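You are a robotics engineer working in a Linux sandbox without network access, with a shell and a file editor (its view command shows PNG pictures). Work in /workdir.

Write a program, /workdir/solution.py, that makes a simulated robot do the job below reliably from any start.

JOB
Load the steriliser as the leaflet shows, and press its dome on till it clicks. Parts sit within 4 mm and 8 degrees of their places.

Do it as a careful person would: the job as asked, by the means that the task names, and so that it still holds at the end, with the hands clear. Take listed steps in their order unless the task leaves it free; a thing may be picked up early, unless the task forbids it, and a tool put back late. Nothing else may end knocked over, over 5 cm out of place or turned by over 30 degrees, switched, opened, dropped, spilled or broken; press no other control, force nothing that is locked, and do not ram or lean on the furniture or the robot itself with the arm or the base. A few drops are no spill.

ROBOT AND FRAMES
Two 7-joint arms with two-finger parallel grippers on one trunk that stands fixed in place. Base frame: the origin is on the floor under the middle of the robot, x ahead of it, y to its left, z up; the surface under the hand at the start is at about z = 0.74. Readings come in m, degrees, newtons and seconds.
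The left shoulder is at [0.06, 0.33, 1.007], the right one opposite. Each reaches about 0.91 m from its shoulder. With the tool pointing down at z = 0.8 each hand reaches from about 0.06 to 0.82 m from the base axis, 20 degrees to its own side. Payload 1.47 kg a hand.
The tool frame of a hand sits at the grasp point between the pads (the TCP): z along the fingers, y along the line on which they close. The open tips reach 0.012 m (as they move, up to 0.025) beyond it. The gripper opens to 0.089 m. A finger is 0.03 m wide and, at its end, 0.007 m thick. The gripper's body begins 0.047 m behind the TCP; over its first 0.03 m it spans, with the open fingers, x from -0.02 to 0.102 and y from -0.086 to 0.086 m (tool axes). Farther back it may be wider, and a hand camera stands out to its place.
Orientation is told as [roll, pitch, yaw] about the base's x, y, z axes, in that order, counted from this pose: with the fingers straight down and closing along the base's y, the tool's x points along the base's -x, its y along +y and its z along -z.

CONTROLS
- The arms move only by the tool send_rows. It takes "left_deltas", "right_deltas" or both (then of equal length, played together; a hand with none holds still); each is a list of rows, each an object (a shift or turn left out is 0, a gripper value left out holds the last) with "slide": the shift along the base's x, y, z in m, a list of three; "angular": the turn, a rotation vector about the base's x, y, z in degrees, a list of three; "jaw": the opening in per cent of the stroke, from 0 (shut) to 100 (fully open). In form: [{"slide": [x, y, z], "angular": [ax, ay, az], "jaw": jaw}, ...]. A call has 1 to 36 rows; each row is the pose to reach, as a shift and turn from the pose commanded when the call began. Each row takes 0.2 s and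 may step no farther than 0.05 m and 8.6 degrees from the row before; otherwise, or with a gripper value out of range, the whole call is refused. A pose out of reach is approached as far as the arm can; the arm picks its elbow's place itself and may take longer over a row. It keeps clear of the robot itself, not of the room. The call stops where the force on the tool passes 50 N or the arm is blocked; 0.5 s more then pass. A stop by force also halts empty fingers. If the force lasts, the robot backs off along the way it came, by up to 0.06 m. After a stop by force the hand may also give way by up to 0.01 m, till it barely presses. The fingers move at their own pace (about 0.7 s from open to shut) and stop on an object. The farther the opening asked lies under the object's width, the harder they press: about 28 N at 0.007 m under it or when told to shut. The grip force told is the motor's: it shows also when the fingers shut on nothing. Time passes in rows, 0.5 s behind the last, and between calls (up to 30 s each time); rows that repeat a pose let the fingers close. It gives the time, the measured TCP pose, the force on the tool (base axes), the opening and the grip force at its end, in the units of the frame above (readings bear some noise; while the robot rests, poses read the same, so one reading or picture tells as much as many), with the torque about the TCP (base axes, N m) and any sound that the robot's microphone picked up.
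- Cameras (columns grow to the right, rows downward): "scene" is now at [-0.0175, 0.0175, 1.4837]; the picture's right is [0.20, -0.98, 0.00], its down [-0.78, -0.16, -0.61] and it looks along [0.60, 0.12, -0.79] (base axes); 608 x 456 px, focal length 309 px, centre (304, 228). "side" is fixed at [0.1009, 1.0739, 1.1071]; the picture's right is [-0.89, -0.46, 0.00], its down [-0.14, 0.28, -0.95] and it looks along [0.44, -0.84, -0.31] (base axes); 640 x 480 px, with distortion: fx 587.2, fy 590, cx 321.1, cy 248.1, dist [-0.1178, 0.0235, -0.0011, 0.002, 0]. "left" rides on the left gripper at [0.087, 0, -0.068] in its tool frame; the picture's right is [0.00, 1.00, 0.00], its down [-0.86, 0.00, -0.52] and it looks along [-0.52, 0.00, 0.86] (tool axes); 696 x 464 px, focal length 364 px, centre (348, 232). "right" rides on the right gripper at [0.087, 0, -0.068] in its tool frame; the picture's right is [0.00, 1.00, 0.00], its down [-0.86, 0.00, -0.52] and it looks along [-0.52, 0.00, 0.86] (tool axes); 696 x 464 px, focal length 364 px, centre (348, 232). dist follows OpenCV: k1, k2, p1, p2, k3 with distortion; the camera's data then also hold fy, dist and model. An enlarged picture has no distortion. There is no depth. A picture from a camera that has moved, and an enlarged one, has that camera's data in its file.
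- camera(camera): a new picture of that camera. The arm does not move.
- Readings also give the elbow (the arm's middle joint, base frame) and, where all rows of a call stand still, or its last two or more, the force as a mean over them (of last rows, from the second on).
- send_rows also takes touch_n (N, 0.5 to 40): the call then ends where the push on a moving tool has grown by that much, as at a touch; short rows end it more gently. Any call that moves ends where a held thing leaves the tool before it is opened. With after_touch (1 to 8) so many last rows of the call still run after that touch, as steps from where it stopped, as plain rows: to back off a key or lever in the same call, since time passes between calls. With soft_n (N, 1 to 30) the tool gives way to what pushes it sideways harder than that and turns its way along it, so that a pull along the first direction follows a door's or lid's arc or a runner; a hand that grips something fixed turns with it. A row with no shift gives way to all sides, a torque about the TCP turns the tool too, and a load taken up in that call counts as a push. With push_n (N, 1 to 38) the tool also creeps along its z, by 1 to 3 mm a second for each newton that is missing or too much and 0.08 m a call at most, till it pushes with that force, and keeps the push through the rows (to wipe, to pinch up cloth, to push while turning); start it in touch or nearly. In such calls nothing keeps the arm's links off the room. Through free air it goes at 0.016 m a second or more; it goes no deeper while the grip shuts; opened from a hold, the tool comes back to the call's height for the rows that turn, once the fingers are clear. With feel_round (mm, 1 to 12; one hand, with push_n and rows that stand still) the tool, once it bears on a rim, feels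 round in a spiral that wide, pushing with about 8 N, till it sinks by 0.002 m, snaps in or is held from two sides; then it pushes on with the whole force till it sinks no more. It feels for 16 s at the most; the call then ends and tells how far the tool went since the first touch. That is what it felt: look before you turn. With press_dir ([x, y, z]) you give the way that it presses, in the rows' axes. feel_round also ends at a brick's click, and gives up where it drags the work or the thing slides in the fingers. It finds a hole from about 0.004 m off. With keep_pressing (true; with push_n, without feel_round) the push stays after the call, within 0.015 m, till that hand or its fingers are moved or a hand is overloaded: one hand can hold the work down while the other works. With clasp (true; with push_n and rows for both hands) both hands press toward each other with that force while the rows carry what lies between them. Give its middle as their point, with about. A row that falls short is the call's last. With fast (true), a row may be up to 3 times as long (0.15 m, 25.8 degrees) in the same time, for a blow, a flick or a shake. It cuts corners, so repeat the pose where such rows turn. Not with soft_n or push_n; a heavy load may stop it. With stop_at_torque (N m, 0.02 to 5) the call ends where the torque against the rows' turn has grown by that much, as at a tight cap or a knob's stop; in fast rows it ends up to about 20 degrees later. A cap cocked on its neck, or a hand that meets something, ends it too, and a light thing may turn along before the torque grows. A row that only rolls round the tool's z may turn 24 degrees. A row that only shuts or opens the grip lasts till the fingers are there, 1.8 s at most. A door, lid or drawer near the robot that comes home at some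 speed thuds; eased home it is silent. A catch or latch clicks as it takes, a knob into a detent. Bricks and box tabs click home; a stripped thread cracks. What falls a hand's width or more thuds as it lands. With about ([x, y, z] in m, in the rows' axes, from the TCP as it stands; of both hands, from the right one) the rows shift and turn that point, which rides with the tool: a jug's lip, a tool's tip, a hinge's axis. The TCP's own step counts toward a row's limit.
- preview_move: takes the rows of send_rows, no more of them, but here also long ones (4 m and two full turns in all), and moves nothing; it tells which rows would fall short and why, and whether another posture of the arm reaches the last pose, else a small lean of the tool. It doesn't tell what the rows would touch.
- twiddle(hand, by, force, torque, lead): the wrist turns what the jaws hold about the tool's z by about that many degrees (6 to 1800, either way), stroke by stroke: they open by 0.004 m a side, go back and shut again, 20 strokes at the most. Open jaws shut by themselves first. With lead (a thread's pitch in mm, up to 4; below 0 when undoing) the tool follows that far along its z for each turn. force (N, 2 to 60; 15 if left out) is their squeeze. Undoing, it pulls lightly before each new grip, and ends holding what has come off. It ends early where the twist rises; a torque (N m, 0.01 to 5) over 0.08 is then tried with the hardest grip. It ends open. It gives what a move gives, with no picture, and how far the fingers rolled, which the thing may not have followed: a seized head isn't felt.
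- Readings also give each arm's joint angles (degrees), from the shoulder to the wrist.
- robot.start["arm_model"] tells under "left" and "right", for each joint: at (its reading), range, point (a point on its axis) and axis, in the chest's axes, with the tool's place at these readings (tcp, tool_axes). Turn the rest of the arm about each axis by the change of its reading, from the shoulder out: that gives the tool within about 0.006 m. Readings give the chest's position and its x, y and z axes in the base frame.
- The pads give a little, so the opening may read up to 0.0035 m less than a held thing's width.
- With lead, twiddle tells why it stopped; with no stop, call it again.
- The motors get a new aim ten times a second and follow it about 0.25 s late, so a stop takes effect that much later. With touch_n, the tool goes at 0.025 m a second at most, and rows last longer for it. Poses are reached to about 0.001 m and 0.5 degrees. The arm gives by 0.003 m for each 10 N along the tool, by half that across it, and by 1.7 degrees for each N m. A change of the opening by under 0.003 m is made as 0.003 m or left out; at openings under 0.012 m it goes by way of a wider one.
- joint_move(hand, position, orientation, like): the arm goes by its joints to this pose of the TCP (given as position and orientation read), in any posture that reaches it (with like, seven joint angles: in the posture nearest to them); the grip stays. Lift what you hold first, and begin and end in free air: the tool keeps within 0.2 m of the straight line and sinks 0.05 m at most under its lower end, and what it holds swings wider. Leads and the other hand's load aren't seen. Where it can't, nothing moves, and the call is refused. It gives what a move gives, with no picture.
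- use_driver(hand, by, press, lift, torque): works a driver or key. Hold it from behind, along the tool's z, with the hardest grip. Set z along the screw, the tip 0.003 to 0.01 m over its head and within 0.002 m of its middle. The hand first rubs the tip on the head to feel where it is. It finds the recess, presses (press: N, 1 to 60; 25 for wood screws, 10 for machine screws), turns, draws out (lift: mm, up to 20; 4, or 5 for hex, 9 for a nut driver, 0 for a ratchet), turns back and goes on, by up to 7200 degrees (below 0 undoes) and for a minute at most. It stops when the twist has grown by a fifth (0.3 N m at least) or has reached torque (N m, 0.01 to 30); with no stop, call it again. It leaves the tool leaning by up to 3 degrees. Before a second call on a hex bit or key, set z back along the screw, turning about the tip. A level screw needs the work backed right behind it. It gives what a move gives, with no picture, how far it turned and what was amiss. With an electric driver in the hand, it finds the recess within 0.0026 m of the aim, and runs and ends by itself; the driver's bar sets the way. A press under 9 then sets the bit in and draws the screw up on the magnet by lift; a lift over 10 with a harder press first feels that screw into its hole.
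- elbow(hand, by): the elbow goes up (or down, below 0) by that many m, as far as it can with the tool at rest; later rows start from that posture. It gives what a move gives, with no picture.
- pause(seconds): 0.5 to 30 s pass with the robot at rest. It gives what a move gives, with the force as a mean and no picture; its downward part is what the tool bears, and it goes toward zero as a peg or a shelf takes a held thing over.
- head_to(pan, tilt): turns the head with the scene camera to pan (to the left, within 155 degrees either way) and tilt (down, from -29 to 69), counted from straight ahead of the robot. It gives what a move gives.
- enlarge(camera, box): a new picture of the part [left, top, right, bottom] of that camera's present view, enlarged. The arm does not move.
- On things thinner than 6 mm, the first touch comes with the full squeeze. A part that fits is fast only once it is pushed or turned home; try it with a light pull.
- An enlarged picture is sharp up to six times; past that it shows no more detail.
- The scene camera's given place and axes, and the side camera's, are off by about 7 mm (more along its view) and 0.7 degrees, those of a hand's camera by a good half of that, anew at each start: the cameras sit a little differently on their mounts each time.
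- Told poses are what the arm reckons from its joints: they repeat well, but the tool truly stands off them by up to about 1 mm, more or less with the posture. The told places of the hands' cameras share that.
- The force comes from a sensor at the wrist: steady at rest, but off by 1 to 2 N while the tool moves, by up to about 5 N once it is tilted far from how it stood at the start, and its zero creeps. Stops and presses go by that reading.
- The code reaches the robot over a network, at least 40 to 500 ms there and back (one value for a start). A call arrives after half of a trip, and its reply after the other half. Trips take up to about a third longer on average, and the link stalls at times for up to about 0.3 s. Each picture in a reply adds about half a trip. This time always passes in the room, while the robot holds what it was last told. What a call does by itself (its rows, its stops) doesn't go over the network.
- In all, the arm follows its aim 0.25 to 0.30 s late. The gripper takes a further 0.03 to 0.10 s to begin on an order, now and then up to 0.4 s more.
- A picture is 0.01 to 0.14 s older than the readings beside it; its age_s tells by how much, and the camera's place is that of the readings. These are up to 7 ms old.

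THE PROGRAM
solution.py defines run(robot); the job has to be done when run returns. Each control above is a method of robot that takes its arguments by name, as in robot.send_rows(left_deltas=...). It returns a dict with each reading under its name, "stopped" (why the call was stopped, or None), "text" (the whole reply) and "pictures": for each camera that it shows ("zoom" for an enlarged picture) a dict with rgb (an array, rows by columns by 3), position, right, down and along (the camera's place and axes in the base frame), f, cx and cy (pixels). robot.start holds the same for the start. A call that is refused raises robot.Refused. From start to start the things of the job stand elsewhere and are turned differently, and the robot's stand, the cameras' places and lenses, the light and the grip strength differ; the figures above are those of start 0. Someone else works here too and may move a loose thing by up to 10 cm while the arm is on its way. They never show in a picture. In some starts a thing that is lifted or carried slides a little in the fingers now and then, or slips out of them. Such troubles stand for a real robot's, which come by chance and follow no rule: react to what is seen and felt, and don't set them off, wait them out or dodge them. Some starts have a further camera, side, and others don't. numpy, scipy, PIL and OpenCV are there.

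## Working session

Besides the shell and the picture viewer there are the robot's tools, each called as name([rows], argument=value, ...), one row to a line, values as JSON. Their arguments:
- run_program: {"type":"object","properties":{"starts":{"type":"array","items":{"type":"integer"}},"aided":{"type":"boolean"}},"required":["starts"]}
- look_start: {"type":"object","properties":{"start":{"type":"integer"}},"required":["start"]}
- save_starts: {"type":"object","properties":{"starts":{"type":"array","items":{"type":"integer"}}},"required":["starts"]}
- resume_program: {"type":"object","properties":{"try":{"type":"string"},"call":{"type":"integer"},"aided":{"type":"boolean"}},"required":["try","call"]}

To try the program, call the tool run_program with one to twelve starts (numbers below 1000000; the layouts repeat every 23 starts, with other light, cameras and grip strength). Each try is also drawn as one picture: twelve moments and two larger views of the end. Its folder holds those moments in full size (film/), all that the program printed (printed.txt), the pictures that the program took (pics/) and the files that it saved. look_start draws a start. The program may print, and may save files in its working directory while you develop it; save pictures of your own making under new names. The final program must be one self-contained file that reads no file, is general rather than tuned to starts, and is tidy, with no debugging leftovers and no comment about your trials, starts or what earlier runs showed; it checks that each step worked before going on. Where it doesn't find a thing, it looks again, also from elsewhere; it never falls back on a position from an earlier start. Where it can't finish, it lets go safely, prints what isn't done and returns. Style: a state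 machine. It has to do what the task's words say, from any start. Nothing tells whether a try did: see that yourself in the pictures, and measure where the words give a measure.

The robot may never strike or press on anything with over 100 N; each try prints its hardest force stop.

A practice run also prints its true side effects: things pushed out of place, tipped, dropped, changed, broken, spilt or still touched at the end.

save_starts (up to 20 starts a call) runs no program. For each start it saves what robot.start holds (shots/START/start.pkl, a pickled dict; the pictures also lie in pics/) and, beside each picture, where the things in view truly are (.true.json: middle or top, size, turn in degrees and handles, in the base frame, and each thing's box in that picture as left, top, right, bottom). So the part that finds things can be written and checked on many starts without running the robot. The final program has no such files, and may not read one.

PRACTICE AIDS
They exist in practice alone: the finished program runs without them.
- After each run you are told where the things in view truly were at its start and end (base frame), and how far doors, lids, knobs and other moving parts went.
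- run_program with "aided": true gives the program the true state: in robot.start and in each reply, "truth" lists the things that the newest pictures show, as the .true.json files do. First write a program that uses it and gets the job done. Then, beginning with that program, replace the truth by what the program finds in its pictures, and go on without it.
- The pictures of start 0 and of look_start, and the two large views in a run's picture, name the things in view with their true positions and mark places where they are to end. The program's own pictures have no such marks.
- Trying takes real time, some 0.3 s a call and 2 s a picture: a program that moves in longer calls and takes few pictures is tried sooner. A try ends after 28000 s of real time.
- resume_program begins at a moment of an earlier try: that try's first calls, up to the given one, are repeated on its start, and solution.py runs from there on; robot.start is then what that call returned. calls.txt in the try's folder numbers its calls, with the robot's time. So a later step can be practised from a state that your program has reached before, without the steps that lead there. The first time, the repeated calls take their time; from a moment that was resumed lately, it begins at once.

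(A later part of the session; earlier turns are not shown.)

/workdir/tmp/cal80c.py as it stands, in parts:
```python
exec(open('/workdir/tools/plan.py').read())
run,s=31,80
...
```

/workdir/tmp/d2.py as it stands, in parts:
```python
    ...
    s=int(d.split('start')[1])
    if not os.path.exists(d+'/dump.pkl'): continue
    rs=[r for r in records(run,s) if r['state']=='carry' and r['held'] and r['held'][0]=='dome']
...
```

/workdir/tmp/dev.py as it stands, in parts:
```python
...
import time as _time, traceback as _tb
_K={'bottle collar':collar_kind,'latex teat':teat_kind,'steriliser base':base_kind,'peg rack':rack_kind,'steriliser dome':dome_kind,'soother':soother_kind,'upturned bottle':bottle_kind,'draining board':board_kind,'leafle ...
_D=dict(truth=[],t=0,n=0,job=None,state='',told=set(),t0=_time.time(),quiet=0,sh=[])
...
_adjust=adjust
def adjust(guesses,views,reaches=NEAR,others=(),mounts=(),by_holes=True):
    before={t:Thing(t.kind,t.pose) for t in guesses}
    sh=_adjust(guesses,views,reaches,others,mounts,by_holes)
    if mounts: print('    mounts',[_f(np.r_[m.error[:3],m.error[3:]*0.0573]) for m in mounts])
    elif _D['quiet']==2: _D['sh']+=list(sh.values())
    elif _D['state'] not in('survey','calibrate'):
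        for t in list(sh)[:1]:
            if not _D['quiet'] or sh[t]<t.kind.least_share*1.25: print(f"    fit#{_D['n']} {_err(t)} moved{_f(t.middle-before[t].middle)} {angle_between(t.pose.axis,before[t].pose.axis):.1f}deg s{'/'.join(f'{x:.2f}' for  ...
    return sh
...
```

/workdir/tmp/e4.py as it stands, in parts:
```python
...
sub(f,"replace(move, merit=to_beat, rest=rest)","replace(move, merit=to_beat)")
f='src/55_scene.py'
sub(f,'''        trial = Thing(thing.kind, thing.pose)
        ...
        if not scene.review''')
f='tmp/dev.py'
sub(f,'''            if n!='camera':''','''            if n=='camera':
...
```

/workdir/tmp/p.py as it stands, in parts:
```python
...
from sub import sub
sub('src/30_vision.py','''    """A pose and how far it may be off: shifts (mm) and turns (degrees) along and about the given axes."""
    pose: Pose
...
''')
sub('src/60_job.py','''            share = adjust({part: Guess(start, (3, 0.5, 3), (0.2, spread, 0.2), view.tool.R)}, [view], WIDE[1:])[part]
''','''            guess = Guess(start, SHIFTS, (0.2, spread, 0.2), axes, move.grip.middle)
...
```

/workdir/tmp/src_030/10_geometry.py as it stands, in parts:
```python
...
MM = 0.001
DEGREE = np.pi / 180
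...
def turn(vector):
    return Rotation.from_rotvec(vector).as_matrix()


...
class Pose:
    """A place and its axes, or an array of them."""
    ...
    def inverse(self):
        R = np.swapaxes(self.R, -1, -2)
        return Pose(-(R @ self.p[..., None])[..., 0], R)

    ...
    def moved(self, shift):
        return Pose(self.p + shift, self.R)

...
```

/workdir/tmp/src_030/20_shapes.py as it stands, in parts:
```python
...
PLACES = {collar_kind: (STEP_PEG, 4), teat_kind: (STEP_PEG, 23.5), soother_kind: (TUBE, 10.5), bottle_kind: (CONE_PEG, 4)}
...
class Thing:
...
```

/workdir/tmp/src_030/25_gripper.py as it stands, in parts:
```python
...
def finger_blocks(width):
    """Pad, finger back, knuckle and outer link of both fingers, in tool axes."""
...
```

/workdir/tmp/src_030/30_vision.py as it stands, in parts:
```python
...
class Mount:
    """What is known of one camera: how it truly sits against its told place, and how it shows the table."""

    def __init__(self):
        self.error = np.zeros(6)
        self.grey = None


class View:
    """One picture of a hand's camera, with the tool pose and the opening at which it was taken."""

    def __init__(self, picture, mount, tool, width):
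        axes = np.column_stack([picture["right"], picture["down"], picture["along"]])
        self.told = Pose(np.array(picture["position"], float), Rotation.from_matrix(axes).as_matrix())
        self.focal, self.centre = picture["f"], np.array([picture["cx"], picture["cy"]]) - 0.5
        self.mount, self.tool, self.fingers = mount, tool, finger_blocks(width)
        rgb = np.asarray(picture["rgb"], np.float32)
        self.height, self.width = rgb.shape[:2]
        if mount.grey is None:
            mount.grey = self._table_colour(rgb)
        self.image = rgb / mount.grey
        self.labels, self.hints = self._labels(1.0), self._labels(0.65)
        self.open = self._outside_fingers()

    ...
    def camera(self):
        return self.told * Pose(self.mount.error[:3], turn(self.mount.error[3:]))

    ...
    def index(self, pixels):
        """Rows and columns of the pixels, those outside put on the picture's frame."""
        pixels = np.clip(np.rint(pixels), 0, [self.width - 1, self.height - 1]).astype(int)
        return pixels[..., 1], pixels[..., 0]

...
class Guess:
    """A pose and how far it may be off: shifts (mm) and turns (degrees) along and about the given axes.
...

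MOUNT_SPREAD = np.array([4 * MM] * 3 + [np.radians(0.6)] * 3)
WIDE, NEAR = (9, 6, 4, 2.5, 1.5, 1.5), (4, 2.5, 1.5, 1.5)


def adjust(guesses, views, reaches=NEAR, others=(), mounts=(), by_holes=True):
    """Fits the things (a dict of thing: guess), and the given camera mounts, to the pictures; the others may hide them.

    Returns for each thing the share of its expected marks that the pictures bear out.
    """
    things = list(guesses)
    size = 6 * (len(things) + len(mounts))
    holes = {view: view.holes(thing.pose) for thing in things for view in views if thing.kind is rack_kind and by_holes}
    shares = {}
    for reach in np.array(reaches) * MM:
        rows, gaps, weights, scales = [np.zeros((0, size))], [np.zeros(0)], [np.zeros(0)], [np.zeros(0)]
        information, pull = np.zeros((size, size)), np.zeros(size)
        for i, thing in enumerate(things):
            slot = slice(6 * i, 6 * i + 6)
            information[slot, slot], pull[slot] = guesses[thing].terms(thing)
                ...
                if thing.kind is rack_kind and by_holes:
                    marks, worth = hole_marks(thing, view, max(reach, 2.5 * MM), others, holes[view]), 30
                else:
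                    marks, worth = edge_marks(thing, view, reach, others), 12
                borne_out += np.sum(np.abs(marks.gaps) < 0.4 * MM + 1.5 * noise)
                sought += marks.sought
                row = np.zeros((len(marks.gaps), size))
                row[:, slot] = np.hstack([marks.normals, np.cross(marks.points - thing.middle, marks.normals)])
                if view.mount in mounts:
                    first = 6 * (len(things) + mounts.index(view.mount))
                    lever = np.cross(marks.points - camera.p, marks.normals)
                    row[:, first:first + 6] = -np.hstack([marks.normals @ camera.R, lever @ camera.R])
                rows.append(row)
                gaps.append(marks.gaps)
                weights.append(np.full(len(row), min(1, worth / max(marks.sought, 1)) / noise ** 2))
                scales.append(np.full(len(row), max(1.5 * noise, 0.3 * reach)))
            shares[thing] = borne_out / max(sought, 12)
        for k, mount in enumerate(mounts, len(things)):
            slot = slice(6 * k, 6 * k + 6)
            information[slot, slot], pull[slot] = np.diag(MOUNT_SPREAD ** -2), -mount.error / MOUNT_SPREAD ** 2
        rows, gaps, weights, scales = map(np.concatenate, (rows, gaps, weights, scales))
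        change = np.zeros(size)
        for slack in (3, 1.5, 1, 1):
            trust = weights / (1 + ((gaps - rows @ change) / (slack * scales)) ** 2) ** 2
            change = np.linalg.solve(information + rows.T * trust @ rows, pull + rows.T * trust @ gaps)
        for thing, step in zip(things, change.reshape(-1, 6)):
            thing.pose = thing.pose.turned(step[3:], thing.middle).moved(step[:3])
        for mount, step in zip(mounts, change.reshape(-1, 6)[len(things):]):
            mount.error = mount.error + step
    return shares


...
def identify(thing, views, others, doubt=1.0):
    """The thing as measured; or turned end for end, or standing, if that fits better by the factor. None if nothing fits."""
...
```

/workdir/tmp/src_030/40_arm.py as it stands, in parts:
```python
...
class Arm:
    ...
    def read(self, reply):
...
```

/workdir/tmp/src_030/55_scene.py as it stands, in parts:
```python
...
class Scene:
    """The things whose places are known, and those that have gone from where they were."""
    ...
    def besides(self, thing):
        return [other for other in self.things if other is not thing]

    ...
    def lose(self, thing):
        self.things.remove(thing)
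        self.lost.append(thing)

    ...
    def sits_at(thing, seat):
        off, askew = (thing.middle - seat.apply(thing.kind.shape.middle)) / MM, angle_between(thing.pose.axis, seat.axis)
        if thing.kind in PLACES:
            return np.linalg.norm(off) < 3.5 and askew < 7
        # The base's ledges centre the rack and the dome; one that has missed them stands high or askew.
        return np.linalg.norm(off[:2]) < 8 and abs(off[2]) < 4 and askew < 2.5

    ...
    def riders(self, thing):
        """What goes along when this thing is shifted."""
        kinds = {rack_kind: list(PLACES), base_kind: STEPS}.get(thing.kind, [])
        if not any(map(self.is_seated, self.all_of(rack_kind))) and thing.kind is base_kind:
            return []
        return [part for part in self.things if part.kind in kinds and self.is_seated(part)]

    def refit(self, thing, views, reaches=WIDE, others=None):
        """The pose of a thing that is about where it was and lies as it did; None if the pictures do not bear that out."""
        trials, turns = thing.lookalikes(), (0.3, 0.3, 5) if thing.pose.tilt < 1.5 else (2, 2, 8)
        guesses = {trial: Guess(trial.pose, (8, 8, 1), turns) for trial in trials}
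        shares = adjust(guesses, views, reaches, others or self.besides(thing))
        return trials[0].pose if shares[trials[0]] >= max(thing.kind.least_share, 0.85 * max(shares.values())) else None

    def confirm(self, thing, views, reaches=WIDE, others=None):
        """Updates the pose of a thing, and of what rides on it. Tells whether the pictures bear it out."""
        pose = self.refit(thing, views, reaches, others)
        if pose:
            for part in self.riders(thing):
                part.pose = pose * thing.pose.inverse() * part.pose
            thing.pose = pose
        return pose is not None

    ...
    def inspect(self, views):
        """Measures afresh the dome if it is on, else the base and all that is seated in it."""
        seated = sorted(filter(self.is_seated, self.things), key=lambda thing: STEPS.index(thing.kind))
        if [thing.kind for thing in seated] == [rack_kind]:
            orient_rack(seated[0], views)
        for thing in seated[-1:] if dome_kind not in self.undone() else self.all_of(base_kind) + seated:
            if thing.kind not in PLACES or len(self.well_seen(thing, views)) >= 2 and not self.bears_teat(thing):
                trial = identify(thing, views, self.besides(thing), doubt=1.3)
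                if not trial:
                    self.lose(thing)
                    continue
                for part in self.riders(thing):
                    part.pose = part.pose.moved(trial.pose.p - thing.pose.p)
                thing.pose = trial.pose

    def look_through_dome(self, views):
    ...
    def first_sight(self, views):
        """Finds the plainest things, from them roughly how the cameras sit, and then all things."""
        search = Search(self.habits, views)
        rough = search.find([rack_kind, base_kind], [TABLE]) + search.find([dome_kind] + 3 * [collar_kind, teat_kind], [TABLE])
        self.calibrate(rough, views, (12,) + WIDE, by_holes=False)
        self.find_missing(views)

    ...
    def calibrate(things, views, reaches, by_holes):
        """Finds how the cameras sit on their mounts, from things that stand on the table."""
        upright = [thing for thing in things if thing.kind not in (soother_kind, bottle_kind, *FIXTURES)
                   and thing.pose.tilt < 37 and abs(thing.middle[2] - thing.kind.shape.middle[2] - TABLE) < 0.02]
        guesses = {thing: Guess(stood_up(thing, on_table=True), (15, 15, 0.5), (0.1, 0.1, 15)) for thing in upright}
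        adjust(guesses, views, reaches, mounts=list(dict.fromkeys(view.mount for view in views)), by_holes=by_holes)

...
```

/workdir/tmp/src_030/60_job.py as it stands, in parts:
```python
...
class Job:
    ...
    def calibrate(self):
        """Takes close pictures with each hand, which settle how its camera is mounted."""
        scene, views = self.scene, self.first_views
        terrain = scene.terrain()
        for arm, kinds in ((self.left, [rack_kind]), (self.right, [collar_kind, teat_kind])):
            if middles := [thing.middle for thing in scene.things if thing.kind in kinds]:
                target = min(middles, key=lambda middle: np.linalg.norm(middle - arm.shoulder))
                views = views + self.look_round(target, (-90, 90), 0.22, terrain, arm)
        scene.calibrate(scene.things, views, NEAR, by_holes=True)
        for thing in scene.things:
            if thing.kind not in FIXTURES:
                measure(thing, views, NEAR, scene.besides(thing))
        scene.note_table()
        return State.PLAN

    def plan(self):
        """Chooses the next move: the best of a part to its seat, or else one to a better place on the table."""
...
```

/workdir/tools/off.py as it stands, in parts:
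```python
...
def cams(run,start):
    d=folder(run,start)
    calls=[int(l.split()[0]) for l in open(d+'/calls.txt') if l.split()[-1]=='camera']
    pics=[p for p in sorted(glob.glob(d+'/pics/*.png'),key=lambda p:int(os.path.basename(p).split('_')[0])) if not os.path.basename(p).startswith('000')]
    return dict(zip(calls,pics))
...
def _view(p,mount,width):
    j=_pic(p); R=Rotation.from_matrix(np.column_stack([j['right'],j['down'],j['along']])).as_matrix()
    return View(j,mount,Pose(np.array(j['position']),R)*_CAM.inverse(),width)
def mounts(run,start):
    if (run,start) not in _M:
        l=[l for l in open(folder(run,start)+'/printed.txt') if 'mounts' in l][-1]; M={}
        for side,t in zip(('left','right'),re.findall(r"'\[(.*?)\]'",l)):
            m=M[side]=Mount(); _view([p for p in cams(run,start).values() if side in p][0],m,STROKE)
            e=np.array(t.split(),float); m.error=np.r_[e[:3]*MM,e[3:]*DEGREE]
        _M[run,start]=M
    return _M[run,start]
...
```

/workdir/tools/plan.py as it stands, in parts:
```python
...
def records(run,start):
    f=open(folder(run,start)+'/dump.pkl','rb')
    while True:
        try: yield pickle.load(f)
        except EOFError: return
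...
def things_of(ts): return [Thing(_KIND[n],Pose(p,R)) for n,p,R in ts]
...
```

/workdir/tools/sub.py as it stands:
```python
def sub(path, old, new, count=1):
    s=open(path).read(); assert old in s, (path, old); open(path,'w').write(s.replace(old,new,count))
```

```bash
cd /workdir && ls -d runs/*/dump.pkl | sed 's/runs\///; s/_start/ /; s/\/dump.pkl//' | awk '{a[$1]=a[$1]" "$2} END{for(k in a) print k":"a[k]}' | sort; cat tools/sub.py; sed -n 1,132p src/10_geometry.py | grep -n "def \|class " 
```

```text
017: 0 11 12 13 14 3 5 7 8 9
018: 1 10 15 16 17 18 19 2 4 6
019: 18 19 2 26 28 30 31 32 34 35 36 37
021: 23 24 25 27 29 33 38 39 40 41 42 49
022: 46 50 51 53 54 55 57 58 59 60 64 65
029: 20 22 43 44 45 66 67 68 69 70
031: 103 80 83 88
def sub(path, old, new, count=1):
    s=open(path).read(); assert old in s, (path, old); open(path,'w').write(s.replace(old,new,count))
25:def unit(v):
29:def dot(a, b):
33:def turn(vector):
37:def heading(angle):
41:def bearing(v):
45:def wrap(angle):
49:def angle_between(a, b):
53:def swing(a, b):
60:def grid(xs, ys, zs):
64:def directions(tilts, count):
74:class Pose:
80:    def along(p, axis):
86:    def flat(x, y, z, yaw=0.0):
90:    def axis(self):
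94:    def tilt(self):
97:    def __getitem__(self, which):
100:    def __mul__(self, other):
103:    def inverse(self):
107:    def apply(self, points):
110:    def local(self, points):
113:    def moved(self, shift):
116:    def turned(self, vector, centre):
120:    def angle_to(self, other):
124:def attitude(azimuth, roll, lean):
130:def attitude_angles(R):
```

```bash
cd /workdir
python3 - <<'E'
import sys; sys.path.insert(0,'tools')
from sub import sub
p='src/30_vision.py'
sub(p,'''    """What is known of one camera: how it truly sits against its told place, and how it shows the table."""

''','''    """What is known of one camera: how it truly sits against its told place, and how it shows the table."""
    SPREAD = np.repeat([4 * MM, 0.6 * DEGREE], 3)

''')
sub(p,'''    """One picture of a hand's camera, with the tool pose and the opening at which it was taken."""

''','''    """One picture of a hand's camera, with the tool pose and the opening at which it was taken.

    Its error is how far the arm stood off its told pose, which adds to the error of the mount.
    """
    SPREAD = np.repeat([0.5 * MM, 0.1 * DEGREE], 3)

''')
sub(p,'''self.mount, self.tool, self.fingers = mount, tool, finger_blocks(width)''','''self.mount, self.error, self.tool, self.fingers = mount, np.zeros(6), tool, finger_blocks(width)''')
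sub(p,'''        return self.told * Pose(self.mount.error[:3], turn(self.mount.error[3:]))''','''        error = self.mount.error + self.error
        return self.told * Pose(error[:3], turn(error[3:]))''')
sub(p,'''MOUNT_SPREAD = np.array([4 * MM] * 3 + [np.radians(0.6)] * 3)
''','')
sub(p,'''def adjust(guesses, views, reaches=NEAR, others=(), mounts=(), by_holes=True):
    """Fits the things (a dict of thing: guess), and the given camera mounts, to the pictures; the others may hide them.
''','''def adjust(guesses, views, reaches=NEAR, others=(), unsure=(), by_holes=True):
    """Fits the things (a dict of thing: guess), and the unsure mounts and views, to the pictures; others may hide them.
''')
sub(p,'size = 6 * (len(things) + len(mounts))','size = 6 * (len(things) + len(unsure))')
sub(p,'''                if view.mount in mounts:
                    first = 6 * (len(things) + mounts.index(view.mount))
                    lever = np.cross(marks.points - camera.p, marks.normals)
                    row[:, first:first + 6] = -np.hstack([marks.normals @ camera.R, lever @ camera.R])
''','''                for k, source in enumerate(unsure, len(things)):
                    if source in (view, view.mount):
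                        lever = np.cross(marks.points - camera.p, marks.normals)
                        row[:, 6 * k:6 * k + 6] = -np.hstack([marks.normals @ camera.R, lever @ camera.R])
''')
sub(p,'''        for k, mount in enumerate(mounts, len(things)):
            slot = slice(6 * k, 6 * k + 6)
            information[slot, slot], pull[slot] = np.diag(MOUNT_SPREAD ** -2), -mount.error / MOUNT_SPREAD ** 2
''','''        for k, source in enumerate(unsure, len(things)):
            slot = slice(6 * k, 6 * k + 6)
            information[slot, slot], pull[slot] = np.diag(source.SPREAD ** -2), -source.error / source.SPREAD ** 2
''')
sub(p,'''        for mount, step in zip(mounts, change.reshape(-1, 6)[len(things):]):
            mount.error = mount.error + step
''','''        for source, step in zip(unsure, change.reshape(-1, 6)[len(things):]):
            source.error = source.error + step
''')
p='src/55_scene.py'
sub(p,'''        adjust(guesses, views, reaches, mounts=list(dict.fromkeys(view.mount for view in views)), by_holes=by_holes)''',
'''        mounts = list(dict.fromkeys(view.mount for view in views))
        adjust(guesses, views, reaches, unsure=mounts + views * by_holes, by_holes=by_holes)''')
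p='tmp/dev.py'
sub(p,'others=(),mounts=(),by_holes=True):','others=(),unsure=(),by_holes=True):\n    mounts=[m for m in unsure if isinstance(m,Mount)]')
sub(p,'_adjust(guesses,views,reaches,others,mounts,by_holes)','_adjust(guesses,views,reaches,others,unsure,by_holes)')
E
cat > tools/calib.py <<'E'
"""offline: redo the calibration of dev tries with several settings, judge by later single views of the seated rack: calib.py RUN starts"""
exec(open('/workdir/tools/plan.py').read())
run=int(sys.argv[1])
def f(m): return '['+' '.join(f'{x:.1f}' for x in np.r_[m.error[:3]*1000,m.error[3:]/DEGREE])+']'
SET=[('old',1e-3,1e-4,NEAR),('.5/.1 N',.5,.1,NEAR),('.5/.1 W',.5,.1,WIDE[1:]),('.3/.2 W',.3,.2,WIDE[1:]),('.3/.05 W',.3,.05,WIDE[1:])]
for s in map(int,sys.argv[2:]):
    R=list(records(run,s)); C=cams(run,s)
    M={h:Mount() for h in('left','right')}
    mk=lambda r:_view(C[r['n']],M[r['side']],r['width'])
    vs=[mk(r) for r in R if r['state']=='survey']; cl=[mk(r) for r in R if r['state']=='calibrate']
    pl=[r for r in R if r['state']=='plan']; things=things_of([r for r in R if r['state']=='calibrate'][0]['things'])
    first=[r for r in R if r['state']=='calibrate']; e0={h:[r['error'] for r in first if r['side']==h] for h in M}
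    if not all(e0.values()): continue
    p0=[t.pose for t in things]
    tests=[]
    for r in R:
        if r['state'] in('inspect','check') and r.get('truth'):
            x=[x for x in r['truth'] if x['name']=='peg rack' and x['tilt']==0 and x['centre'][2]>.79]
            d=[x for x in r['truth'] if x['name']=='steriliser dome' and x['centre'][2]>.83]
            rk=[t for t in things_of(r['things']) if t.kind is rack_kind]
            if x and rk and not d and sum(t[0]==r['side'] for t in tests)<7: tests.append((r['side'],mk(r),rk[0].pose,np.array(x[0]['centre']),things_of(r['things'])))
    out=[]
    for name,a,b,reaches in SET:
        View.SPREAD=np.repeat([a*MM,b*DEGREE],3)
        for h in M: M[h].error=e0[h][0].copy()
        for v in vs+cl: v.error=np.zeros(6)
        for t,p in zip(things,p0): t.pose=p
        Scene.calibrate(things,vs+cl,reaches,True)
        E={h:[] for h in M}
        for h,v,p,c,oth in tests:
            t=Thing(rack_kind,p); sh=adjust({t:Guess(p,(8,8,8),(.3,.3,5))},[v],WIDE[1:],[o for o in oth if o.kind is not rack_kind])[t]
            if sh>.5: E[h].append((t.middle-c)*1000)
        out.append([np.sqrt(np.mean(np.sum(np.square(E[h]),axis=1))) if E[h] else np.nan for h in M])
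    print(run,s,' | '.join(f'{a:.1f} {b:.1f}' for a,b in out),flush=True)
E
(python3 tools/calib.py 31 80 83 88 103; python3 tools/calib.py 29 20 22 43 44 45 66 67 68 69 70) > tmp/c1.txt 2>&1 &
python3 tools/calib.py 22 46 50 51 53 54 55 57 58 59 60 64 65 > tmp/c2.txt 2>&1; wait; cat tmp/c1.txt tmp/c2.txt
```

```text
31 80 3.5 1.3 | 0.9 1.4 | 0.9 1.4 | 0.7 1.5 | 1.4 1.4
31 83 1.8 1.4 | 1.8 1.2 | 1.8 1.2 | 1.8 1.3 | 1.8 1.1
31 88 1.4 0.9 | 1.3 0.5 | 1.3 0.5 | 1.3 0.4 | 1.3 0.6
31 103 0.8 1.7 | 0.8 1.8 | 0.8 1.8 | 0.8 1.9 | 0.8 1.8
29 20 1.4 0.6 | 1.4 0.2 | 1.4 0.2 | 1.5 0.3 | 1.4 0.2
29 22 0.9 2.3 | 0.8 2.3 | 0.8 2.3 | 0.8 2.4 | 0.8 2.1
29 43 2.7 1.1 | 2.3 0.6 | 2.3 0.6 | 2.3 0.7 | 2.4 0.6
29 44 1.5 nan | 1.4 nan | 1.4 nan | 1.4 nan | 1.4 nan
29 45 1.3 1.1 | 1.2 1.2 | 1.2 1.2 | 1.2 1.2 | 1.3 1.1
29 66 1.1 1.6 | 1.2 1.4 | 1.2 1.4 | 1.2 1.3 | 1.1 1.4
29 67 1.2 nan | 1.2 nan | 1.2 nan | 1.2 nan | 1.1 nan
29 68 1.9 1.7 | 1.7 1.8 | 1.7 1.8 | 1.7 1.8 | 1.8 1.7
29 69 1.7 1.4 | 0.6 1.5 | 0.6 1.5 | 0.6 1.6 | 0.7 1.5
29 70 0.9 1.1 | 1.0 1.2 | 1.0 1.2 | 1.0 1.2 | 1.0 1.2
22 46 1.2 0.5 | 0.5 0.4 | 0.5 0.4 | 0.6 0.3 | 0.5 0.3
22 50 1.4 nan | 1.4 nan | 1.4 nan | 1.5 nan | 1.4 nan
22 51 1.0 nan | 0.9 nan | 0.9 nan | 0.9 nan | 0.9 nan
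22 53 0.9 1.3 | 0.6 1.1 | 0.6 1.1 | 0.7 1.1 | 0.6 1.1
22 54 1.1 nan | 0.7 nan | 0.7 nan | 0.8 nan | 0.7 nan
22 55 1.2 1.0 | 0.8 0.9 | 0.8 1.0 | 0.8 1.0 | 0.9 0.9
22 57 1.5 1.1 | 1.6 0.8 | 1.6 0.8 | 1.5 0.8 | 1.6 0.9
22 58 1.1 2.1 | 1.4 2.0 | 1.4 2.0 | 1.3 2.0 | 1.3 2.0
22 59 1.3 0.6 | 1.3 0.6 | 1.3 0.6 | 1.3 0.6 | 1.3 0.5
22 60 1.4 1.5 | 1.4 1.3 | 1.4 1.3 | 1.3 1.3 | 1.4 1.2
Traceback (most recent call last):
  File "/workdir/tools/calib.py", line 11, in <module>
    pl=[r for r in R if r['state']=='plan']; things=things_of([r for r in R if r['state']=='calibrate'][0]['things'])
                                                              ~~~~~~~~~~~~~~~~~~~~~~~~~~~~~~~~~~~~~~~~~^^^
IndexError: list index out of range
```

```bash
cd /workdir && cat src/20_shapes.py
```

```text
# ---------------------------------------------------------------- shapes of the things

# A collar's lining shows purple through its open end, and is too dark to tell through the hole in its top.
PURPLE, PINK, AMBER, GREEN, WHITE, CLEAR, LINING, NOTHING = range(8)


class Lathe:
    """A body of revolution about its z axis, from runs of (colour, radius, height, radius, height, ...) in mm.

    A glassy one is known by its clear outline and the rim of its mouth as well as by its colours.
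    A sheer one shows its colours through its own clear wall.
    """
    CELL = 0.5 * MM
    BORDER = 0.05

    def __init__(self, *runs, glassy=False, sheer=False):
        corners, colours = [], []
        for colour, *values in runs:
            for corner in zip(values[::2], values[1::2]):
                corners.append(corner)
                colours.append(colour)
        self.outline = np.array(corners, float) * MM
        self.colours, self.glassy, self.sheer = np.array(colours[1:]), glassy, sheer
        self.radius, self.height = self.outline.max(axis=0)
        self.size = np.hypot(self.radius, self.height / 2)
        self.middle = self.height / 2 * UP

    @cached_property
    def skin(self):
        return self.surface(1.8 * MM)

    @cached_property
    def field(self):
        r, z = np.meshgrid(np.arange(0, self.radius + self.BORDER, self.CELL),
                           np.arange(-self.BORDER, self.height + self.BORDER, self.CELL), indexing="ij")
        distance, inside = np.full(r.shape, np.inf), np.zeros(r.shape, bool)
        for (r0, z0), (r1, z1) in zip(self.outline[:-1], self.outline[1:]):
            t = np.clip(((r - r0) * (r1 - r0) + (z - z0) * (z1 - z0)) / ((r1 - r0) ** 2 + (z1 - z0) ** 2), 0, 1)
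            distance = np.minimum(distance, np.hypot(r - r0 - t * (r1 - r0), z - z0 - t * (z1 - z0)))
            if z0 != z1:
                inside ^= ((z0 > z) != (z1 > z)) & (r < r0 + (z - z0) * (r1 - r0) / (z1 - z0))
        return np.where(inside, -distance, distance).astype(np.float32)

    def distance(self, points):
        """Signed distance from the surface; no more than BORDER is told."""
        r = np.rint(np.hypot(points[..., 0], points[..., 1]) / self.CELL).astype(int)
        z = np.rint((points[..., 2] + self.BORDER) / self.CELL).astype(int)
        return self.field[np.minimum(r, self.field.shape[0] - 1), np.clip(z, 0, self.field.shape[1] - 1)]

    def cast(self, eye, rays):
        """The colour that each ray from the eye meets first, and how far along the ray."""
        (r0, z0), (r1, z1) = self.outline[:-1].T, self.outline[1:].T
        rise = np.where(z1 == z0, 1e-6, z1 - z0)
        slope = (r1 - r0) / rise
        radius, growth = r0 + slope * (eye[2] - z0), slope * rays[:, 2:]
        a = dot(rays[:, :2], rays[:, :2])[:, None] - growth ** 2
        b = (rays[:, :2] @ eye[:2])[:, None] - radius * growth
        c = eye[:2] @ eye[:2] - radius ** 2
        with np.errstate(invalid="ignore", divide="ignore"):
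            root = np.sqrt(b * b - a * c)
            t = np.stack([(-b - root) / a, (-b + root) / a])
            share = (eye[2] + t * rays[:, 2:] - z0) / rise
            t = np.where((share >= 0) & (share <= 1) & (t > 0), t, np.inf).min(axis=0)
        if self.sheer:
            t[:, self.colours == CLEAR] = np.inf
        nearest = t.min(axis=1)
        colours = np.where(self.colours == LINING, PURPLE if eye[2] < 0 else CLEAR, self.colours)
        return np.where(np.isfinite(nearest), colours[t.argmin(axis=1)], NOTHING), nearest

    def edges(self, eye):
        """Points on the borders of the coloured areas seen from the eye, their outward normals and colours."""
        points, tangents = [], []
        for r, z in self.outline[self.outline[:, 0] > 0]:
            around = np.linspace(0, 2 * np.pi, int(np.clip(r / MM * 3, 16, 90)), endpoint=False)
            points.append(r * heading(around) + z * UP)
            tangents.append(heading(around + np.pi / 2))
        for (r0, z0), (r1, z1) in zip(self.outline[:-1], self.outline[1:]):
            if abs(z1 - z0) < 3 * MM:
                continue
            cosine = (r0 + (r1 - r0) / (z1 - z0) * (eye[2] - z0)) / max(np.hypot(*eye[:2]), 1e-9)
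            if abs(cosine) < 1:
                for side in heading(bearing(eye) + np.arccos(cosine) * np.array([-1, 1])):
                    low, high = r0 * side + z0 * UP, r1 * side + z1 * UP
                    line = np.linspace(low, high, int(abs(z1 - z0) / (2.5 * MM)) + 2)[1:-1]
                    points.append(line)
                    tangents.append(np.broadcast_to(high - low, line.shape))
        points = np.concatenate(points)
        normals = unit(np.cross(points - eye, np.concatenate(tangents)))
        ahead, behind = (self.cast(eye, points + side * 0.1 * MM * normals - eye)[0] for side in (1, -1))
        colours = np.minimum(ahead, behind)
        keep = (ahead != behind) & (colours <= WHITE)
        clear = self.glassy & (((ahead == NOTHING) != (behind == NOTHING)) | (points[:, 2] == 0))
        normals[ahead < behind] *= -1
        return (np.concatenate([points[keep], points[clear]]), np.concatenate([normals[keep], normals[clear]]),
                np.concatenate([colours[keep], np.full(clear.sum(), CLEAR)]))

    def hides(self, eye, points):
        """Which of the points lie behind the body, seen from the eye."""
        return self.cast(eye, points - eye)[1] < 0.995

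    def surface(self, spacing):
        """Points spread over the surface."""
        rings = []
        for a, b in zip(self.outline[:-1], self.outline[1:]):
            for r, z in np.linspace(a, b, int(np.linalg.norm(b - a) / spacing) + 1, endpoint=False):
                around = np.linspace(0, 2 * np.pi, int(2 * np.pi * r / spacing) + 4, endpoint=False)
                rings.append(r * heading(around) + z * UP)
        return np.concatenate(rings)

    def resting(self, spot, axis):
        """The pose with that axis in which the body touches the table, its middle over the spot."""
        return Pose.along(spot - self.middle[2] * axis * [1, 1, 0] - self.lowest(axis) * UP, axis)

    def lowest(self, axis):
        """Height of the lowest point over the body's origin when its axis points that way."""
        level = np.hypot(axis[..., 0], axis[..., 1])[..., None]
        return np.min(self.outline[:, 1] * axis[..., 2:] - self.outline[:, 0] * level, axis=-1)


class Block:
    """A box between two corners, in mm."""

    def __init__(self, low, high):
        self.low, self.high = np.array(low, float) * MM, np.array(high, float) * MM
        self.middle, self.half = (self.low + self.high) / 2, (self.high - self.low) / 2
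        self.size = np.linalg.norm(self.half)

    @cached_property
    def skin(self):
        return self.surface(2.5 * MM)

    def distance(self, points):
        beyond = np.abs(points - self.middle) - self.half
        return np.linalg.norm(np.maximum(beyond, 0), axis=-1) + np.minimum(beyond.max(axis=-1), 0)

    def surface(self, spacing):
        ticks = [np.linspace(a, b, int(np.ceil((b - a) / spacing)) + 1) for a, b in zip(self.low, self.high)]
        points = grid(*ticks)
        return points[self.distance(points) > -1e-6]

    def hides(self, eye, points):
        """Which of the points lie behind the box, seen from the eye."""
        with np.errstate(divide="ignore", invalid="ignore"):
            ends = (np.stack([self.low, self.high])[:, None] - eye) / (points - eye)
        enter, leave = ends.min(axis=0).max(axis=-1), ends.max(axis=0).min(axis=-1)
        return (enter < leave) & (enter < 1) & (leave > 0)


COLLAR = Lathe((PURPLE, 17.5, 0, 21, 0, 21, 18, 19.8, 19.5, 12.3, 19.5), (LINING, 12.3, 16.5, 17.5, 16.5, 17.5, 0))
TEAT = Lathe((AMBER, 0, 0, 17.5, 0, 17.5, 2, 12.7, 2.2, 12.7, 15.5, 5.2, 26, 5.2, 30, 5.7, 34, 3.8, 37.2, 0, 38))
SOOTHER = Lathe((AMBER, 0, 0, 4, 0, 6.7, 8, 5, 18, 5, 24), (PINK, 12, 24, 20, 27, 20, 29, 18, 30.3, 9.3, 31),
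                (WHITE, 9.3, 42, 7, 45, 0, 45))
BOTTLE = Lathe((CLEAR, 0, 0, 16.5, 0, 16.5, 12, 24.5, 22, 24.5, 27), (PURPLE, 24.5, 41.5), (CLEAR, 24.5, 92.5),
               (PURPLE, 24.5, 107), (CLEAR, 23.5, 110, 20, 112, 0, 112), glassy=True)
DOME_RUNS = ((CLEAR, 0, 125, 80, 122, 96, 112, 101, 100, 108.5, 0), (GREEN, 111.5, 0, 111.5, 11),
             (CLEAR, 110, 11.5, 103, 100, 98, 114, 81, 124.5, 14, 128), (GREEN, 14, 141, 18, 143, 18, 155, 15, 158, 0, 158))
DOME = Lathe(*DOME_RUNS)
RACK = Lathe((GREEN, 0, 0, 103, 0, 103, 4, 9, 4, 9, 63, 12, 66, 12, 76, 10, 78, 0, 78))
BASE = Lathe((CLEAR, 0, 0, 104, 0, 116, 26, 117, 42), (WHITE, 115, 42, 112.5, 30, 107, 30, 104, 19, 97, 19, 90, 3, 0, 3))
CONE_PEG = Lathe((GREEN, 0, 0, 13.2, 0, 13.2, 17, 6, 34, 0, 34))
STEP_PEG = Lathe((GREEN, 0, 0, 11.2, 0, 11.2, 21.5, 8.3, 24.5, 8.3, 31, 4, 37.5, 0, 37.5))
TUBE = Lathe((GREEN, 8, 0, 12, 0, 12, 34.5, 10, 34.5, 8, 31.5, 8, 0))
BOARD_PEG = Lathe((WHITE, 0, 0, 13.2, 0, 13.2, 40, 0, 40))

STATIONS = [CONE_PEG, STEP_PEG, CONE_PEG, STEP_PEG, CONE_PEG, TUBE, STEP_PEG, TUBE]
STATION_SPOTS = 70 * MM * heading(np.radians(45) * np.arange(8))
RACK_HOLES = np.concatenate([r * MM * heading(np.radians(22.5 + 45 * np.arange(8))) for r in (30, 42, 92)]) + 4 * MM * UP
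RACK_LEDGE, DOME_LEDGE = 18 * MM, 30.5 * MM
CARD_SLOPE = np.radians(53.5)
CARD = Pose(np.zeros(3), turn([0, np.pi / 2 - CARD_SLOPE, 0]))


@dataclass(frozen=True)
class Grip:
    """A round stretch of a part that the pads can take, in mm."""
    radius: float
    low: float
    high: float
    soft: bool = False

    @property
    def width(self):
        return 2 * self.radius * MM

    @property
    def middle(self):
        return (self.low + self.high) / 2 * MM * UP

    @property
    def squeezed(self):
        """The opening to ask for."""
        return self.width - (4.5 if self.soft else 8) * MM


@dataclass(frozen=True, eq=False)
class Kind:
    """A sort of thing.

    grips: where it may be taken; spare grips serve only to shift it on the table.
    rests: tilts (degrees) at which it may be let go on the table, each with the tilt it settles at.
    pivot: the height (mm) about which it looks much the same upside down.
    least_share: the share of its marks that pictures must bear out for it to count as seen.
    lead: how far (mm) over its seat it is guided so well that it may be let go.
    """
    name: str
    count: int
    shape: object
    fittings: tuple = ()
    grips: tuple = ()
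    spare_grips: tuple = ()
    rests: tuple = ((0, 0),)
    pivot: float = None
    least_share: float = 0.45
    lead: float = 5.5


def fittings_at(shapes, spots):
    return tuple((shape, Pose.flat(*spot)) for shape, spot in zip(shapes, spots))


collar_kind = Kind("collar", 3, COLLAR, grips=(Grip(21, 0, 18),),
                   rests=((0, 0), (20, 0), (36, 0), (90, 90), (102, 90)), pivot=9.75)
teat_kind = Kind("teat", 3, TEAT, grips=(Grip(12.7, 2.5, 15.5, soft=True),), rests=((0, 0), (22, 0), (38, 0), (108, 108)))
soother_kind = Kind("soother", 2, SOOTHER, grips=(Grip(9.3, 31, 42), Grip(20, 26, 30)),
                    rests=((59, 59), (72, 59), (129, 129), (115, 129)), pivot=28, lead=10)
bottle_kind = Kind("bottle", 3, BOTTLE, grips=(Grip(24.5, 72, 107),), spare_grips=(Grip(24.5, 27, 62), Grip(16.5, 0, 12)),
                   rests=((0, 0), (90, 90)), pivot=67, least_share=0.35, lead=12)
dome_kind = Kind("dome", 1, DOME, grips=(Grip(18, 143, 155),), least_share=0.3, lead=10)
held_dome_kind = replace(dome_kind, shape=Lathe(*DOME_RUNS, sheer=True), least_share=0.38)
rack_kind = Kind("rack", 1, RACK, fittings_at(STATIONS, STATION_SPOTS), (Grip(12, 66, 76),), least_share=0.25, lead=10)
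base_kind = Kind("base", 1, BASE, least_share=0.25)
board_kind = Kind("board", 1, Block((-32, -195, 0), (32, 195, 9.5)),
                  fittings_at([BOARD_PEG] * 5, [(0, y * MM, 0) for y in (-166, -83, 0, 83, 166)]))
leaflet_kind = Kind("leaflet", 1, Block((0, -210, 0), (190, 210, 5)), ((Block((0, -210, 0), (5, 210, 330)), CARD),))

# The leaflet's steps in their order; for the small parts, the pegs they go on and their height (mm) over the rack's foot.
STEPS = [rack_kind, collar_kind, teat_kind, soother_kind, bottle_kind, dome_kind]
PLACES = {collar_kind: (STEP_PEG, 4), teat_kind: (STEP_PEG, 23.5), soother_kind: (TUBE, 10.5), bottle_kind: (CONE_PEG, 4)}


@dataclass(eq=False)
class Thing:
    kind: Kind
    pose: Pose
    squash: np.ndarray = field(default_factory=lambda: np.eye(3))

    @property
    def middle(self):
        return self.pose.apply(self.kind.shape.middle)

    def lookalikes(self):
        """A copy of this thing, and one turned end for end if it could be mistaken for that."""
        poses = [self.pose]
        if self.kind.pivot:
            across = Pose.along(UP, self.pose.axis).R[:, 1]
            poses.append(self.pose.turned(np.pi * across, self.pose.apply(self.kind.pivot * MM * UP)))
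        return [Thing(self.kind, pose) for pose in poses]

    def bodies(self):
        return [(self.kind.shape, self.pose)] + [(shape, self.pose * pose) for shape, pose in self.kind.fittings]

    def hides(self, eye, points):
        """Which of the points lie behind this thing, seen from the eye."""
        behind, rays = np.zeros(len(points), bool), unit(points - eye)
        for shape, pose in self.bodies():
            near = np.linalg.norm(np.cross(pose.apply(shape.middle) - eye, rays), axis=1) < shape.size
            if near.any():
                behind[near] |= shape.hides(pose.local(eye), pose.local(points[near]))
        return behind
```

```bash
cd /workdir && grep -v '^$' runs/031_start103/printed.txt | grep -n -A14 -B12 -E "interrupted" | cut -c1-230; grep -v '^$' runs/031_start88/printed.txt | grep -n -A12 -B8 -E "interrupted" | cut -c1-230
```

```text
75-      #204 send_ r n1 p[0.6419, -0.2814, 0.7745] w0.022 g3.9 F[1.0, -0.7, -1.5] 
76-    held#207 teat e[1.2 -2.0 -3.9] T3/0 moved[0.7 0.2 -4.0] 3.0deg s1.00 n1
77-    held#211 teat e[3.1 1.5 -4.0] T6/3 moved[1.1 -0.7 -1.5] 6.2deg s0.93 n1
78-    fit#211 rack e[0.6 -0.2 0.3] T0/0 y0.2 moved[0.7 1.3 0.3] 0.2deg s0.78
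79-      #214 send_ r n7 p[0.6532, 0.252, 0.8194] w0.0244 g9.4 F[0.9, -0.3, -1.1] TOUCH M[0.08, -0.03, 0.11]
80-    fit#218 rack e[1.3 -0.8 0.4] T0/0 y0.2 moved[-0.3 0.3 0.1] 0.1deg s0.89
81-    fit#218 teat e[0.7 -1.1 -0.4] T0/0 moved[0.2 -0.2 -0.1] 0.0deg s1.00
82-INSPECT #218 t416
83-    rack off1.1 T0; collar off0.5 T0; collar off0.4 T0; teat off0.7 T0; collar off0.8 T0; teat off1.1 T0; teat off1.0 T0
84-MOVE #227 t434 left soother at [0.451 0.229 0.763] T0 -> [0.706 0.284 0.768] T0 merit -9.4 r9.3 open 32 att [-15.   0.  -0.] cpu3.4
85-APPROACH #227 t434
86-    fit#231 soother e[0.0 -1.0 0.2] T0/0 moved[0.4 -0.1 -0.0] 0.0deg s0.89/0.70
87:grasp interrupted: the fingers did not close on the part
88-RECOVER #234 t451
89-    LOST soother e[0.0 -1.0 0.2] T0/0 [0.451 0.229 0.763]
90-SEARCH #236 t454
91-    TRUTH#240 soother is at [0.459, 0.255, 0.754] T59
92-    fit#244 soother e[-1.1 5.1 -2.6] T4/0 moved[-1.1 6.1 -2.8] 4.0deg s0.10
93-    fit#244 soother e[0.2 5.9 -0.6] T0/0 moved[1.3 0.8 2.1] 0.0deg s0.09
94-    fit#244 soother e[-1.5 4.9 4.2] T170/0 moved[-1.5 5.9 -6.9] 9.7deg s0.09
95-    fit#244 soother e[0.7 7.5 2.8] T180/0 moved[2.2 2.6 -1.4] 0.0deg s0.06
96-    fit#244 soother e[6.5 5.4 9.2] T180/0 moved[6.5 6.4 -2.0] 0.0deg s0.05
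97-    fit#244 soother e[-3.1 8.2 6.2] T122/59 moved[0.2 0.5 -0.6] 4.1deg s0.56
98-    fit#244 soother e[-2.5 2.0 -4.1] T13/59 moved[-1.9 2.8 -4.5] 13.1deg s0.19
99-    fit#244 soother e[-1.0 1.5 -2.8] T0/59 moved[-0.5 2.4 -3.2] 0.0deg s0.14
100-    fit#244 soother e[0.3 5.5 15.1] T163/59 moved[0.8 6.3 3.7] 17.2deg s0.22
101-    fit#244 soother e[-1.7 3.5 8.5] T180/59 moved[-1.2 4.3 -2.9] 0.0deg s0.15
--
159-    held#400 bottle e[-1.3 -0.7 -1.6] T88/90 moved[0.4 0.0 -2.5] 1.6deg s0.71 n1
160-    held#405 bottle e[1.0 0.4 -0.4] T3/3 moved[-0.1 -0.9 0.3] 2.0deg s0.55 n1
161-    fit#405 rack e[0.5 -0.9 -0.3] T0/0 y0.2 moved[-0.1 0.7 0.0] 0.1deg s1.00
162-    fit#414 rack e[-0.5 -0.5 -0.1] T0/0 y0.2 moved[-1.0 0.4 0.2] 0.1deg s0.58
163-    fit#414 bottle e[-0.9 -1.3 0.9] T0/0 moved[-1.5 -2.0 0.9] 0.2deg s0.76/0.58
164-INSPECT #414 t775
165-    rack off0.5 T0; collar off0.7 T0; soother off1.6 T0; collar off0.4 T0; teat off1.1 T0; collar off1.2 T0; teat off1.3 T0; teat off1.2 T0; bottle off1.2 T0; bottle off1.1 T0; bottle off1.1 T0; soother off1.6 T0
166-MOVE #420 t785 left dome at [ 0.738 -0.073  0.819] T0 -> [0.718 0.215 0.77 ] T0 merit -8.8 r18 open 49 att [-26.  -0.  30.] cpu2.1
167-APPROACH #420 t785
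168-    fit#423 dome e[0.4 -0.9 0.0] T0/0 moved[-0.4 -0.5 -0.0] 0.0deg s1.00
169-      #431 send_ l n1 p[0.7315, -0.0714, 0.9013] w0.0356 g27.3 F[-0.2, 0.2, 0.7] 
170-      #432 send_ l n4 p[0.7314, -0.0709, 0.951] w0.0279 g0.0 F[0.2, 0.1, 0.4] stopped in row 4 (left hand): the held thing left the tool; the commanded pose is now the measured one
171:grasp interrupted: stopped in row 4 (left hand): the held thing left the tool; the commanded pose is now the measured one
172-RECOVER #432 t809
173-    LOST dome e[0.2 -0.9 0.0] T0/0 [ 0.737 -0.074  0.819]
174-SEARCH #435 t813
175-    TRUTH#440 dome is at [0.768, -0.092, 0.819] T0
176-    fit#444 dome e[-13.6 9.1 4.6] T15/0 moved[17.2 -8.9 4.6] 15.0deg s0.04
177-    fit#444 dome e[-0.4 -2.3 -0.0] T0/0 moved[-0.6 -1.3 -0.0] 0.0deg s0.03
178-    FOUND ['dome e[1.0 -0.9 0.3] T0/0[ 0.769 -0.093  0.819]'] MISSING []
179-MOVE #444 t830 left dome at [ 0.769 -0.093  0.819] T0 -> [0.718 0.215 0.77 ] T0 merit -10.3 r18 open 49 att [-33.  -0.  40.] cpu1.6
180-APPROACH #444 t830
181-    fit#450 dome e[0.5 -1.6 0.3] T0/0 moved[-0.4 -0.8 0.0] 0.0deg s1.00
182-      #458 send_ l n1 p[0.7634, -0.0903, 0.9015] w0.0356 g27.0 F[0.4, 1.0, 0.3] 
183-    held#460 dome e[0.1 -1.3 -0.7] T0/0 moved[-0.2 -0.7 -0.2] 0.0deg s0.51 n1
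184-    held#464 dome e[1.1 -0.6 0.2] T0/0 moved[-0.5 -0.8 -0.9] 0.4deg s0.42 n1
185-    fit#464 base e[0.4 -1.4 -1.1] T0/0 moved[0.2 -0.0 -0.5] 0.0deg s0.50
6-INSPECT #26 t72
7-    
8-MOVE #34 t93 left rack at [0.594 0.291 0.779] T0 -> [0.606 0.04  0.757] T0 merit -7.2 r12 open 37 att [-0.  0. -0.] cpu4.3
9-APPROACH #34 t93
10-    fit#37 rack e[-0.7 -1.3 -0.7] T0/0 y0.5 moved[-0.1 -0.4 -0.5] 0.1deg s0.85
11-      #40 send_ l n1 p[0.5941, 0.2905, 0.8092] w0.0235 g27.4 F[-0.6, 0.6, 0.5] 
12-    held#42 rack e[-0.6 -0.7 -0.5] T0/0 y0.5 moved[0.3 -0.6 0.4] 0.1deg s0.88 n1
13-      #44 joint l n1 p[0.6115, 0.1442, 0.8769] w0.0159 g0.2 F[-2.7, -9.0, -0.8] stopped (left hand): the held thing left the tool; the commanded pose is now the measured one
14:carry interrupted: stopped (left hand): the held thing left the tool; the commanded pose is now the measured one
15-RECOVER #44 t113
16-    LOST rack e[22.7 -128.5 -50.0] T0/0 y-11.1 [0.618 0.163 0.779]
17-SEARCH #47 t118
18-    TRUTH#51 rack is at [0.605, 0.256, 0.779] T0
19-    fit#55 rack e[-6.9 -83.9 0.3] T18/0 y-50.0 moved[-19.6 9.6 0.3] 17.6deg s0.06
20-    fit#55 rack e[12.7 -93.5 0.0] T0/0 y-10.1 moved[0.0 0.0 0.0] 0.0deg s0.00
21-    FOUND ['rack e[-1.2 -0.9 -0.3] T0/0 y-0.4[0.604 0.255 0.779]'] MISSING []
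22-MOVE #55 t130 left rack at [0.604 0.255 0.779] T0 -> [0.606 0.04  0.757] T0 merit -7.2 r12 open 37 att [-10.  -0.  -0.] cpu3.3
23-APPROACH #55 t130
24-    fit#58 rack e[-1.2 -1.1 -0.6] T0/0 y-0.4 moved[-0.0 -0.2 -0.3] 0.1deg s0.91
25-      #61 send_ l n1 p[0.6039, 0.2553, 0.81] w0.0229 g27.5 F[-0.5, 0.0, 0.4] 
26-    held#63 rack e[-0.8 -0.4 -0.4] T0/1 y-0.1 moved[0.4 0.3 -0.6] 0.4deg s0.76 n1
```

```bash
cd /workdir && python3 - <<'E'
import sys; sys.path.insert(0,'tools')
from sub import sub
p='src/55_scene.py'
sub(p,'''        if thing.kind in PLACES:
            return np.linalg.norm(off) < 3.5 and askew < 7
        # The base's ledges centre the rack and the dome; one that has missed them stands high or askew.
''','''        # The pegs centre the parts, and the base's ledges the rack and the dome; what has missed them stands high or askew.
        if thing.kind in PLACES:
            return np.linalg.norm(off[:2]) < 5.5 and abs(off[2]) < 4.5 and askew < 7
''')
sub(p,'''    def refit(self, thing''','''    def shift(self, thing, pose):
        """Notes a new pose of the thing, and so of what rides on it."""
        for part in self.riders(thing):
            part.pose = pose * thing.pose.inverse() * part.pose
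        thing.pose = pose

    def refit(self, thing''')
sub(p,'''        """Updates the pose of a thing, and of what rides on it. Tells whether the pictures bear it out."""
        pose = self.refit(thing, views, reaches, others)
        if pose:
            for part in self.riders(thing):
                part.pose = pose * thing.pose.inverse() * part.pose
            thing.pose = pose
''','''        """Updates the pose of a thing. Tells whether the pictures bear it out."""
        if pose := self.refit(thing, views, reaches, others):
            self.shift(thing, pose)
''')
sub(p,'''                trial = identify(thing, views, self.besides(thing), doubt=1.3)
                if not trial:
                    self.lose(thing)
                    continue
                for part in self.riders(thing):
                    part.pose = part.pose.moved(trial.pose.p - thing.pose.p)
                thing.pose = trial.pose
''','''                if trial := identify(thing, views, self.besides(thing), doubt=1.3):
                    self.shift(thing, trial.pose)
                else:
                    self.lose(thing)
''')
sub(p,'unsure=mounts + views * by_holes, by_holes=by_holes','unsure=mounts + views, by_holes=by_holes')
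sub('src/60_job.py','scene.calibrate(scene.things, views, NEAR, by_holes=True)','scene.calibrate(scene.things, views, WIDE[1:], by_holes=True)')
E
(python3 tools/surv.py 30 72 73 74 77 78 80 81 82 83 88 89 91 > tmp/s1.txt 2>&1 &  python3 tools/surv.py 23 47 48 52 56 61 62 63 76 87 > tmp/s2.txt 2>&1; wait); cat tmp/s1.txt tmp/s2.txt
```

```text
72 29 missing [] []
73 29 missing [] []
74 29 missing [] []
77 32 missing [] []
78 29 missing [] []
80 26 missing ['bottle'] []
81 28 missing [] []
82 30 missing [] []
83 27 missing ['bottle'] []
88 28 missing [] []
89 27 missing [] []
91 29 missing [] []
47 27 missing [] []
48 27 missing [] []
52 28 missing [] []
56 30 missing [] []
61 28 missing [] []
62 27 missing [] []
63 28 missing [] []
76 27 missing [] []
87 28 missing [] ['teat e[-8. -5. -1.] T27/0']
```

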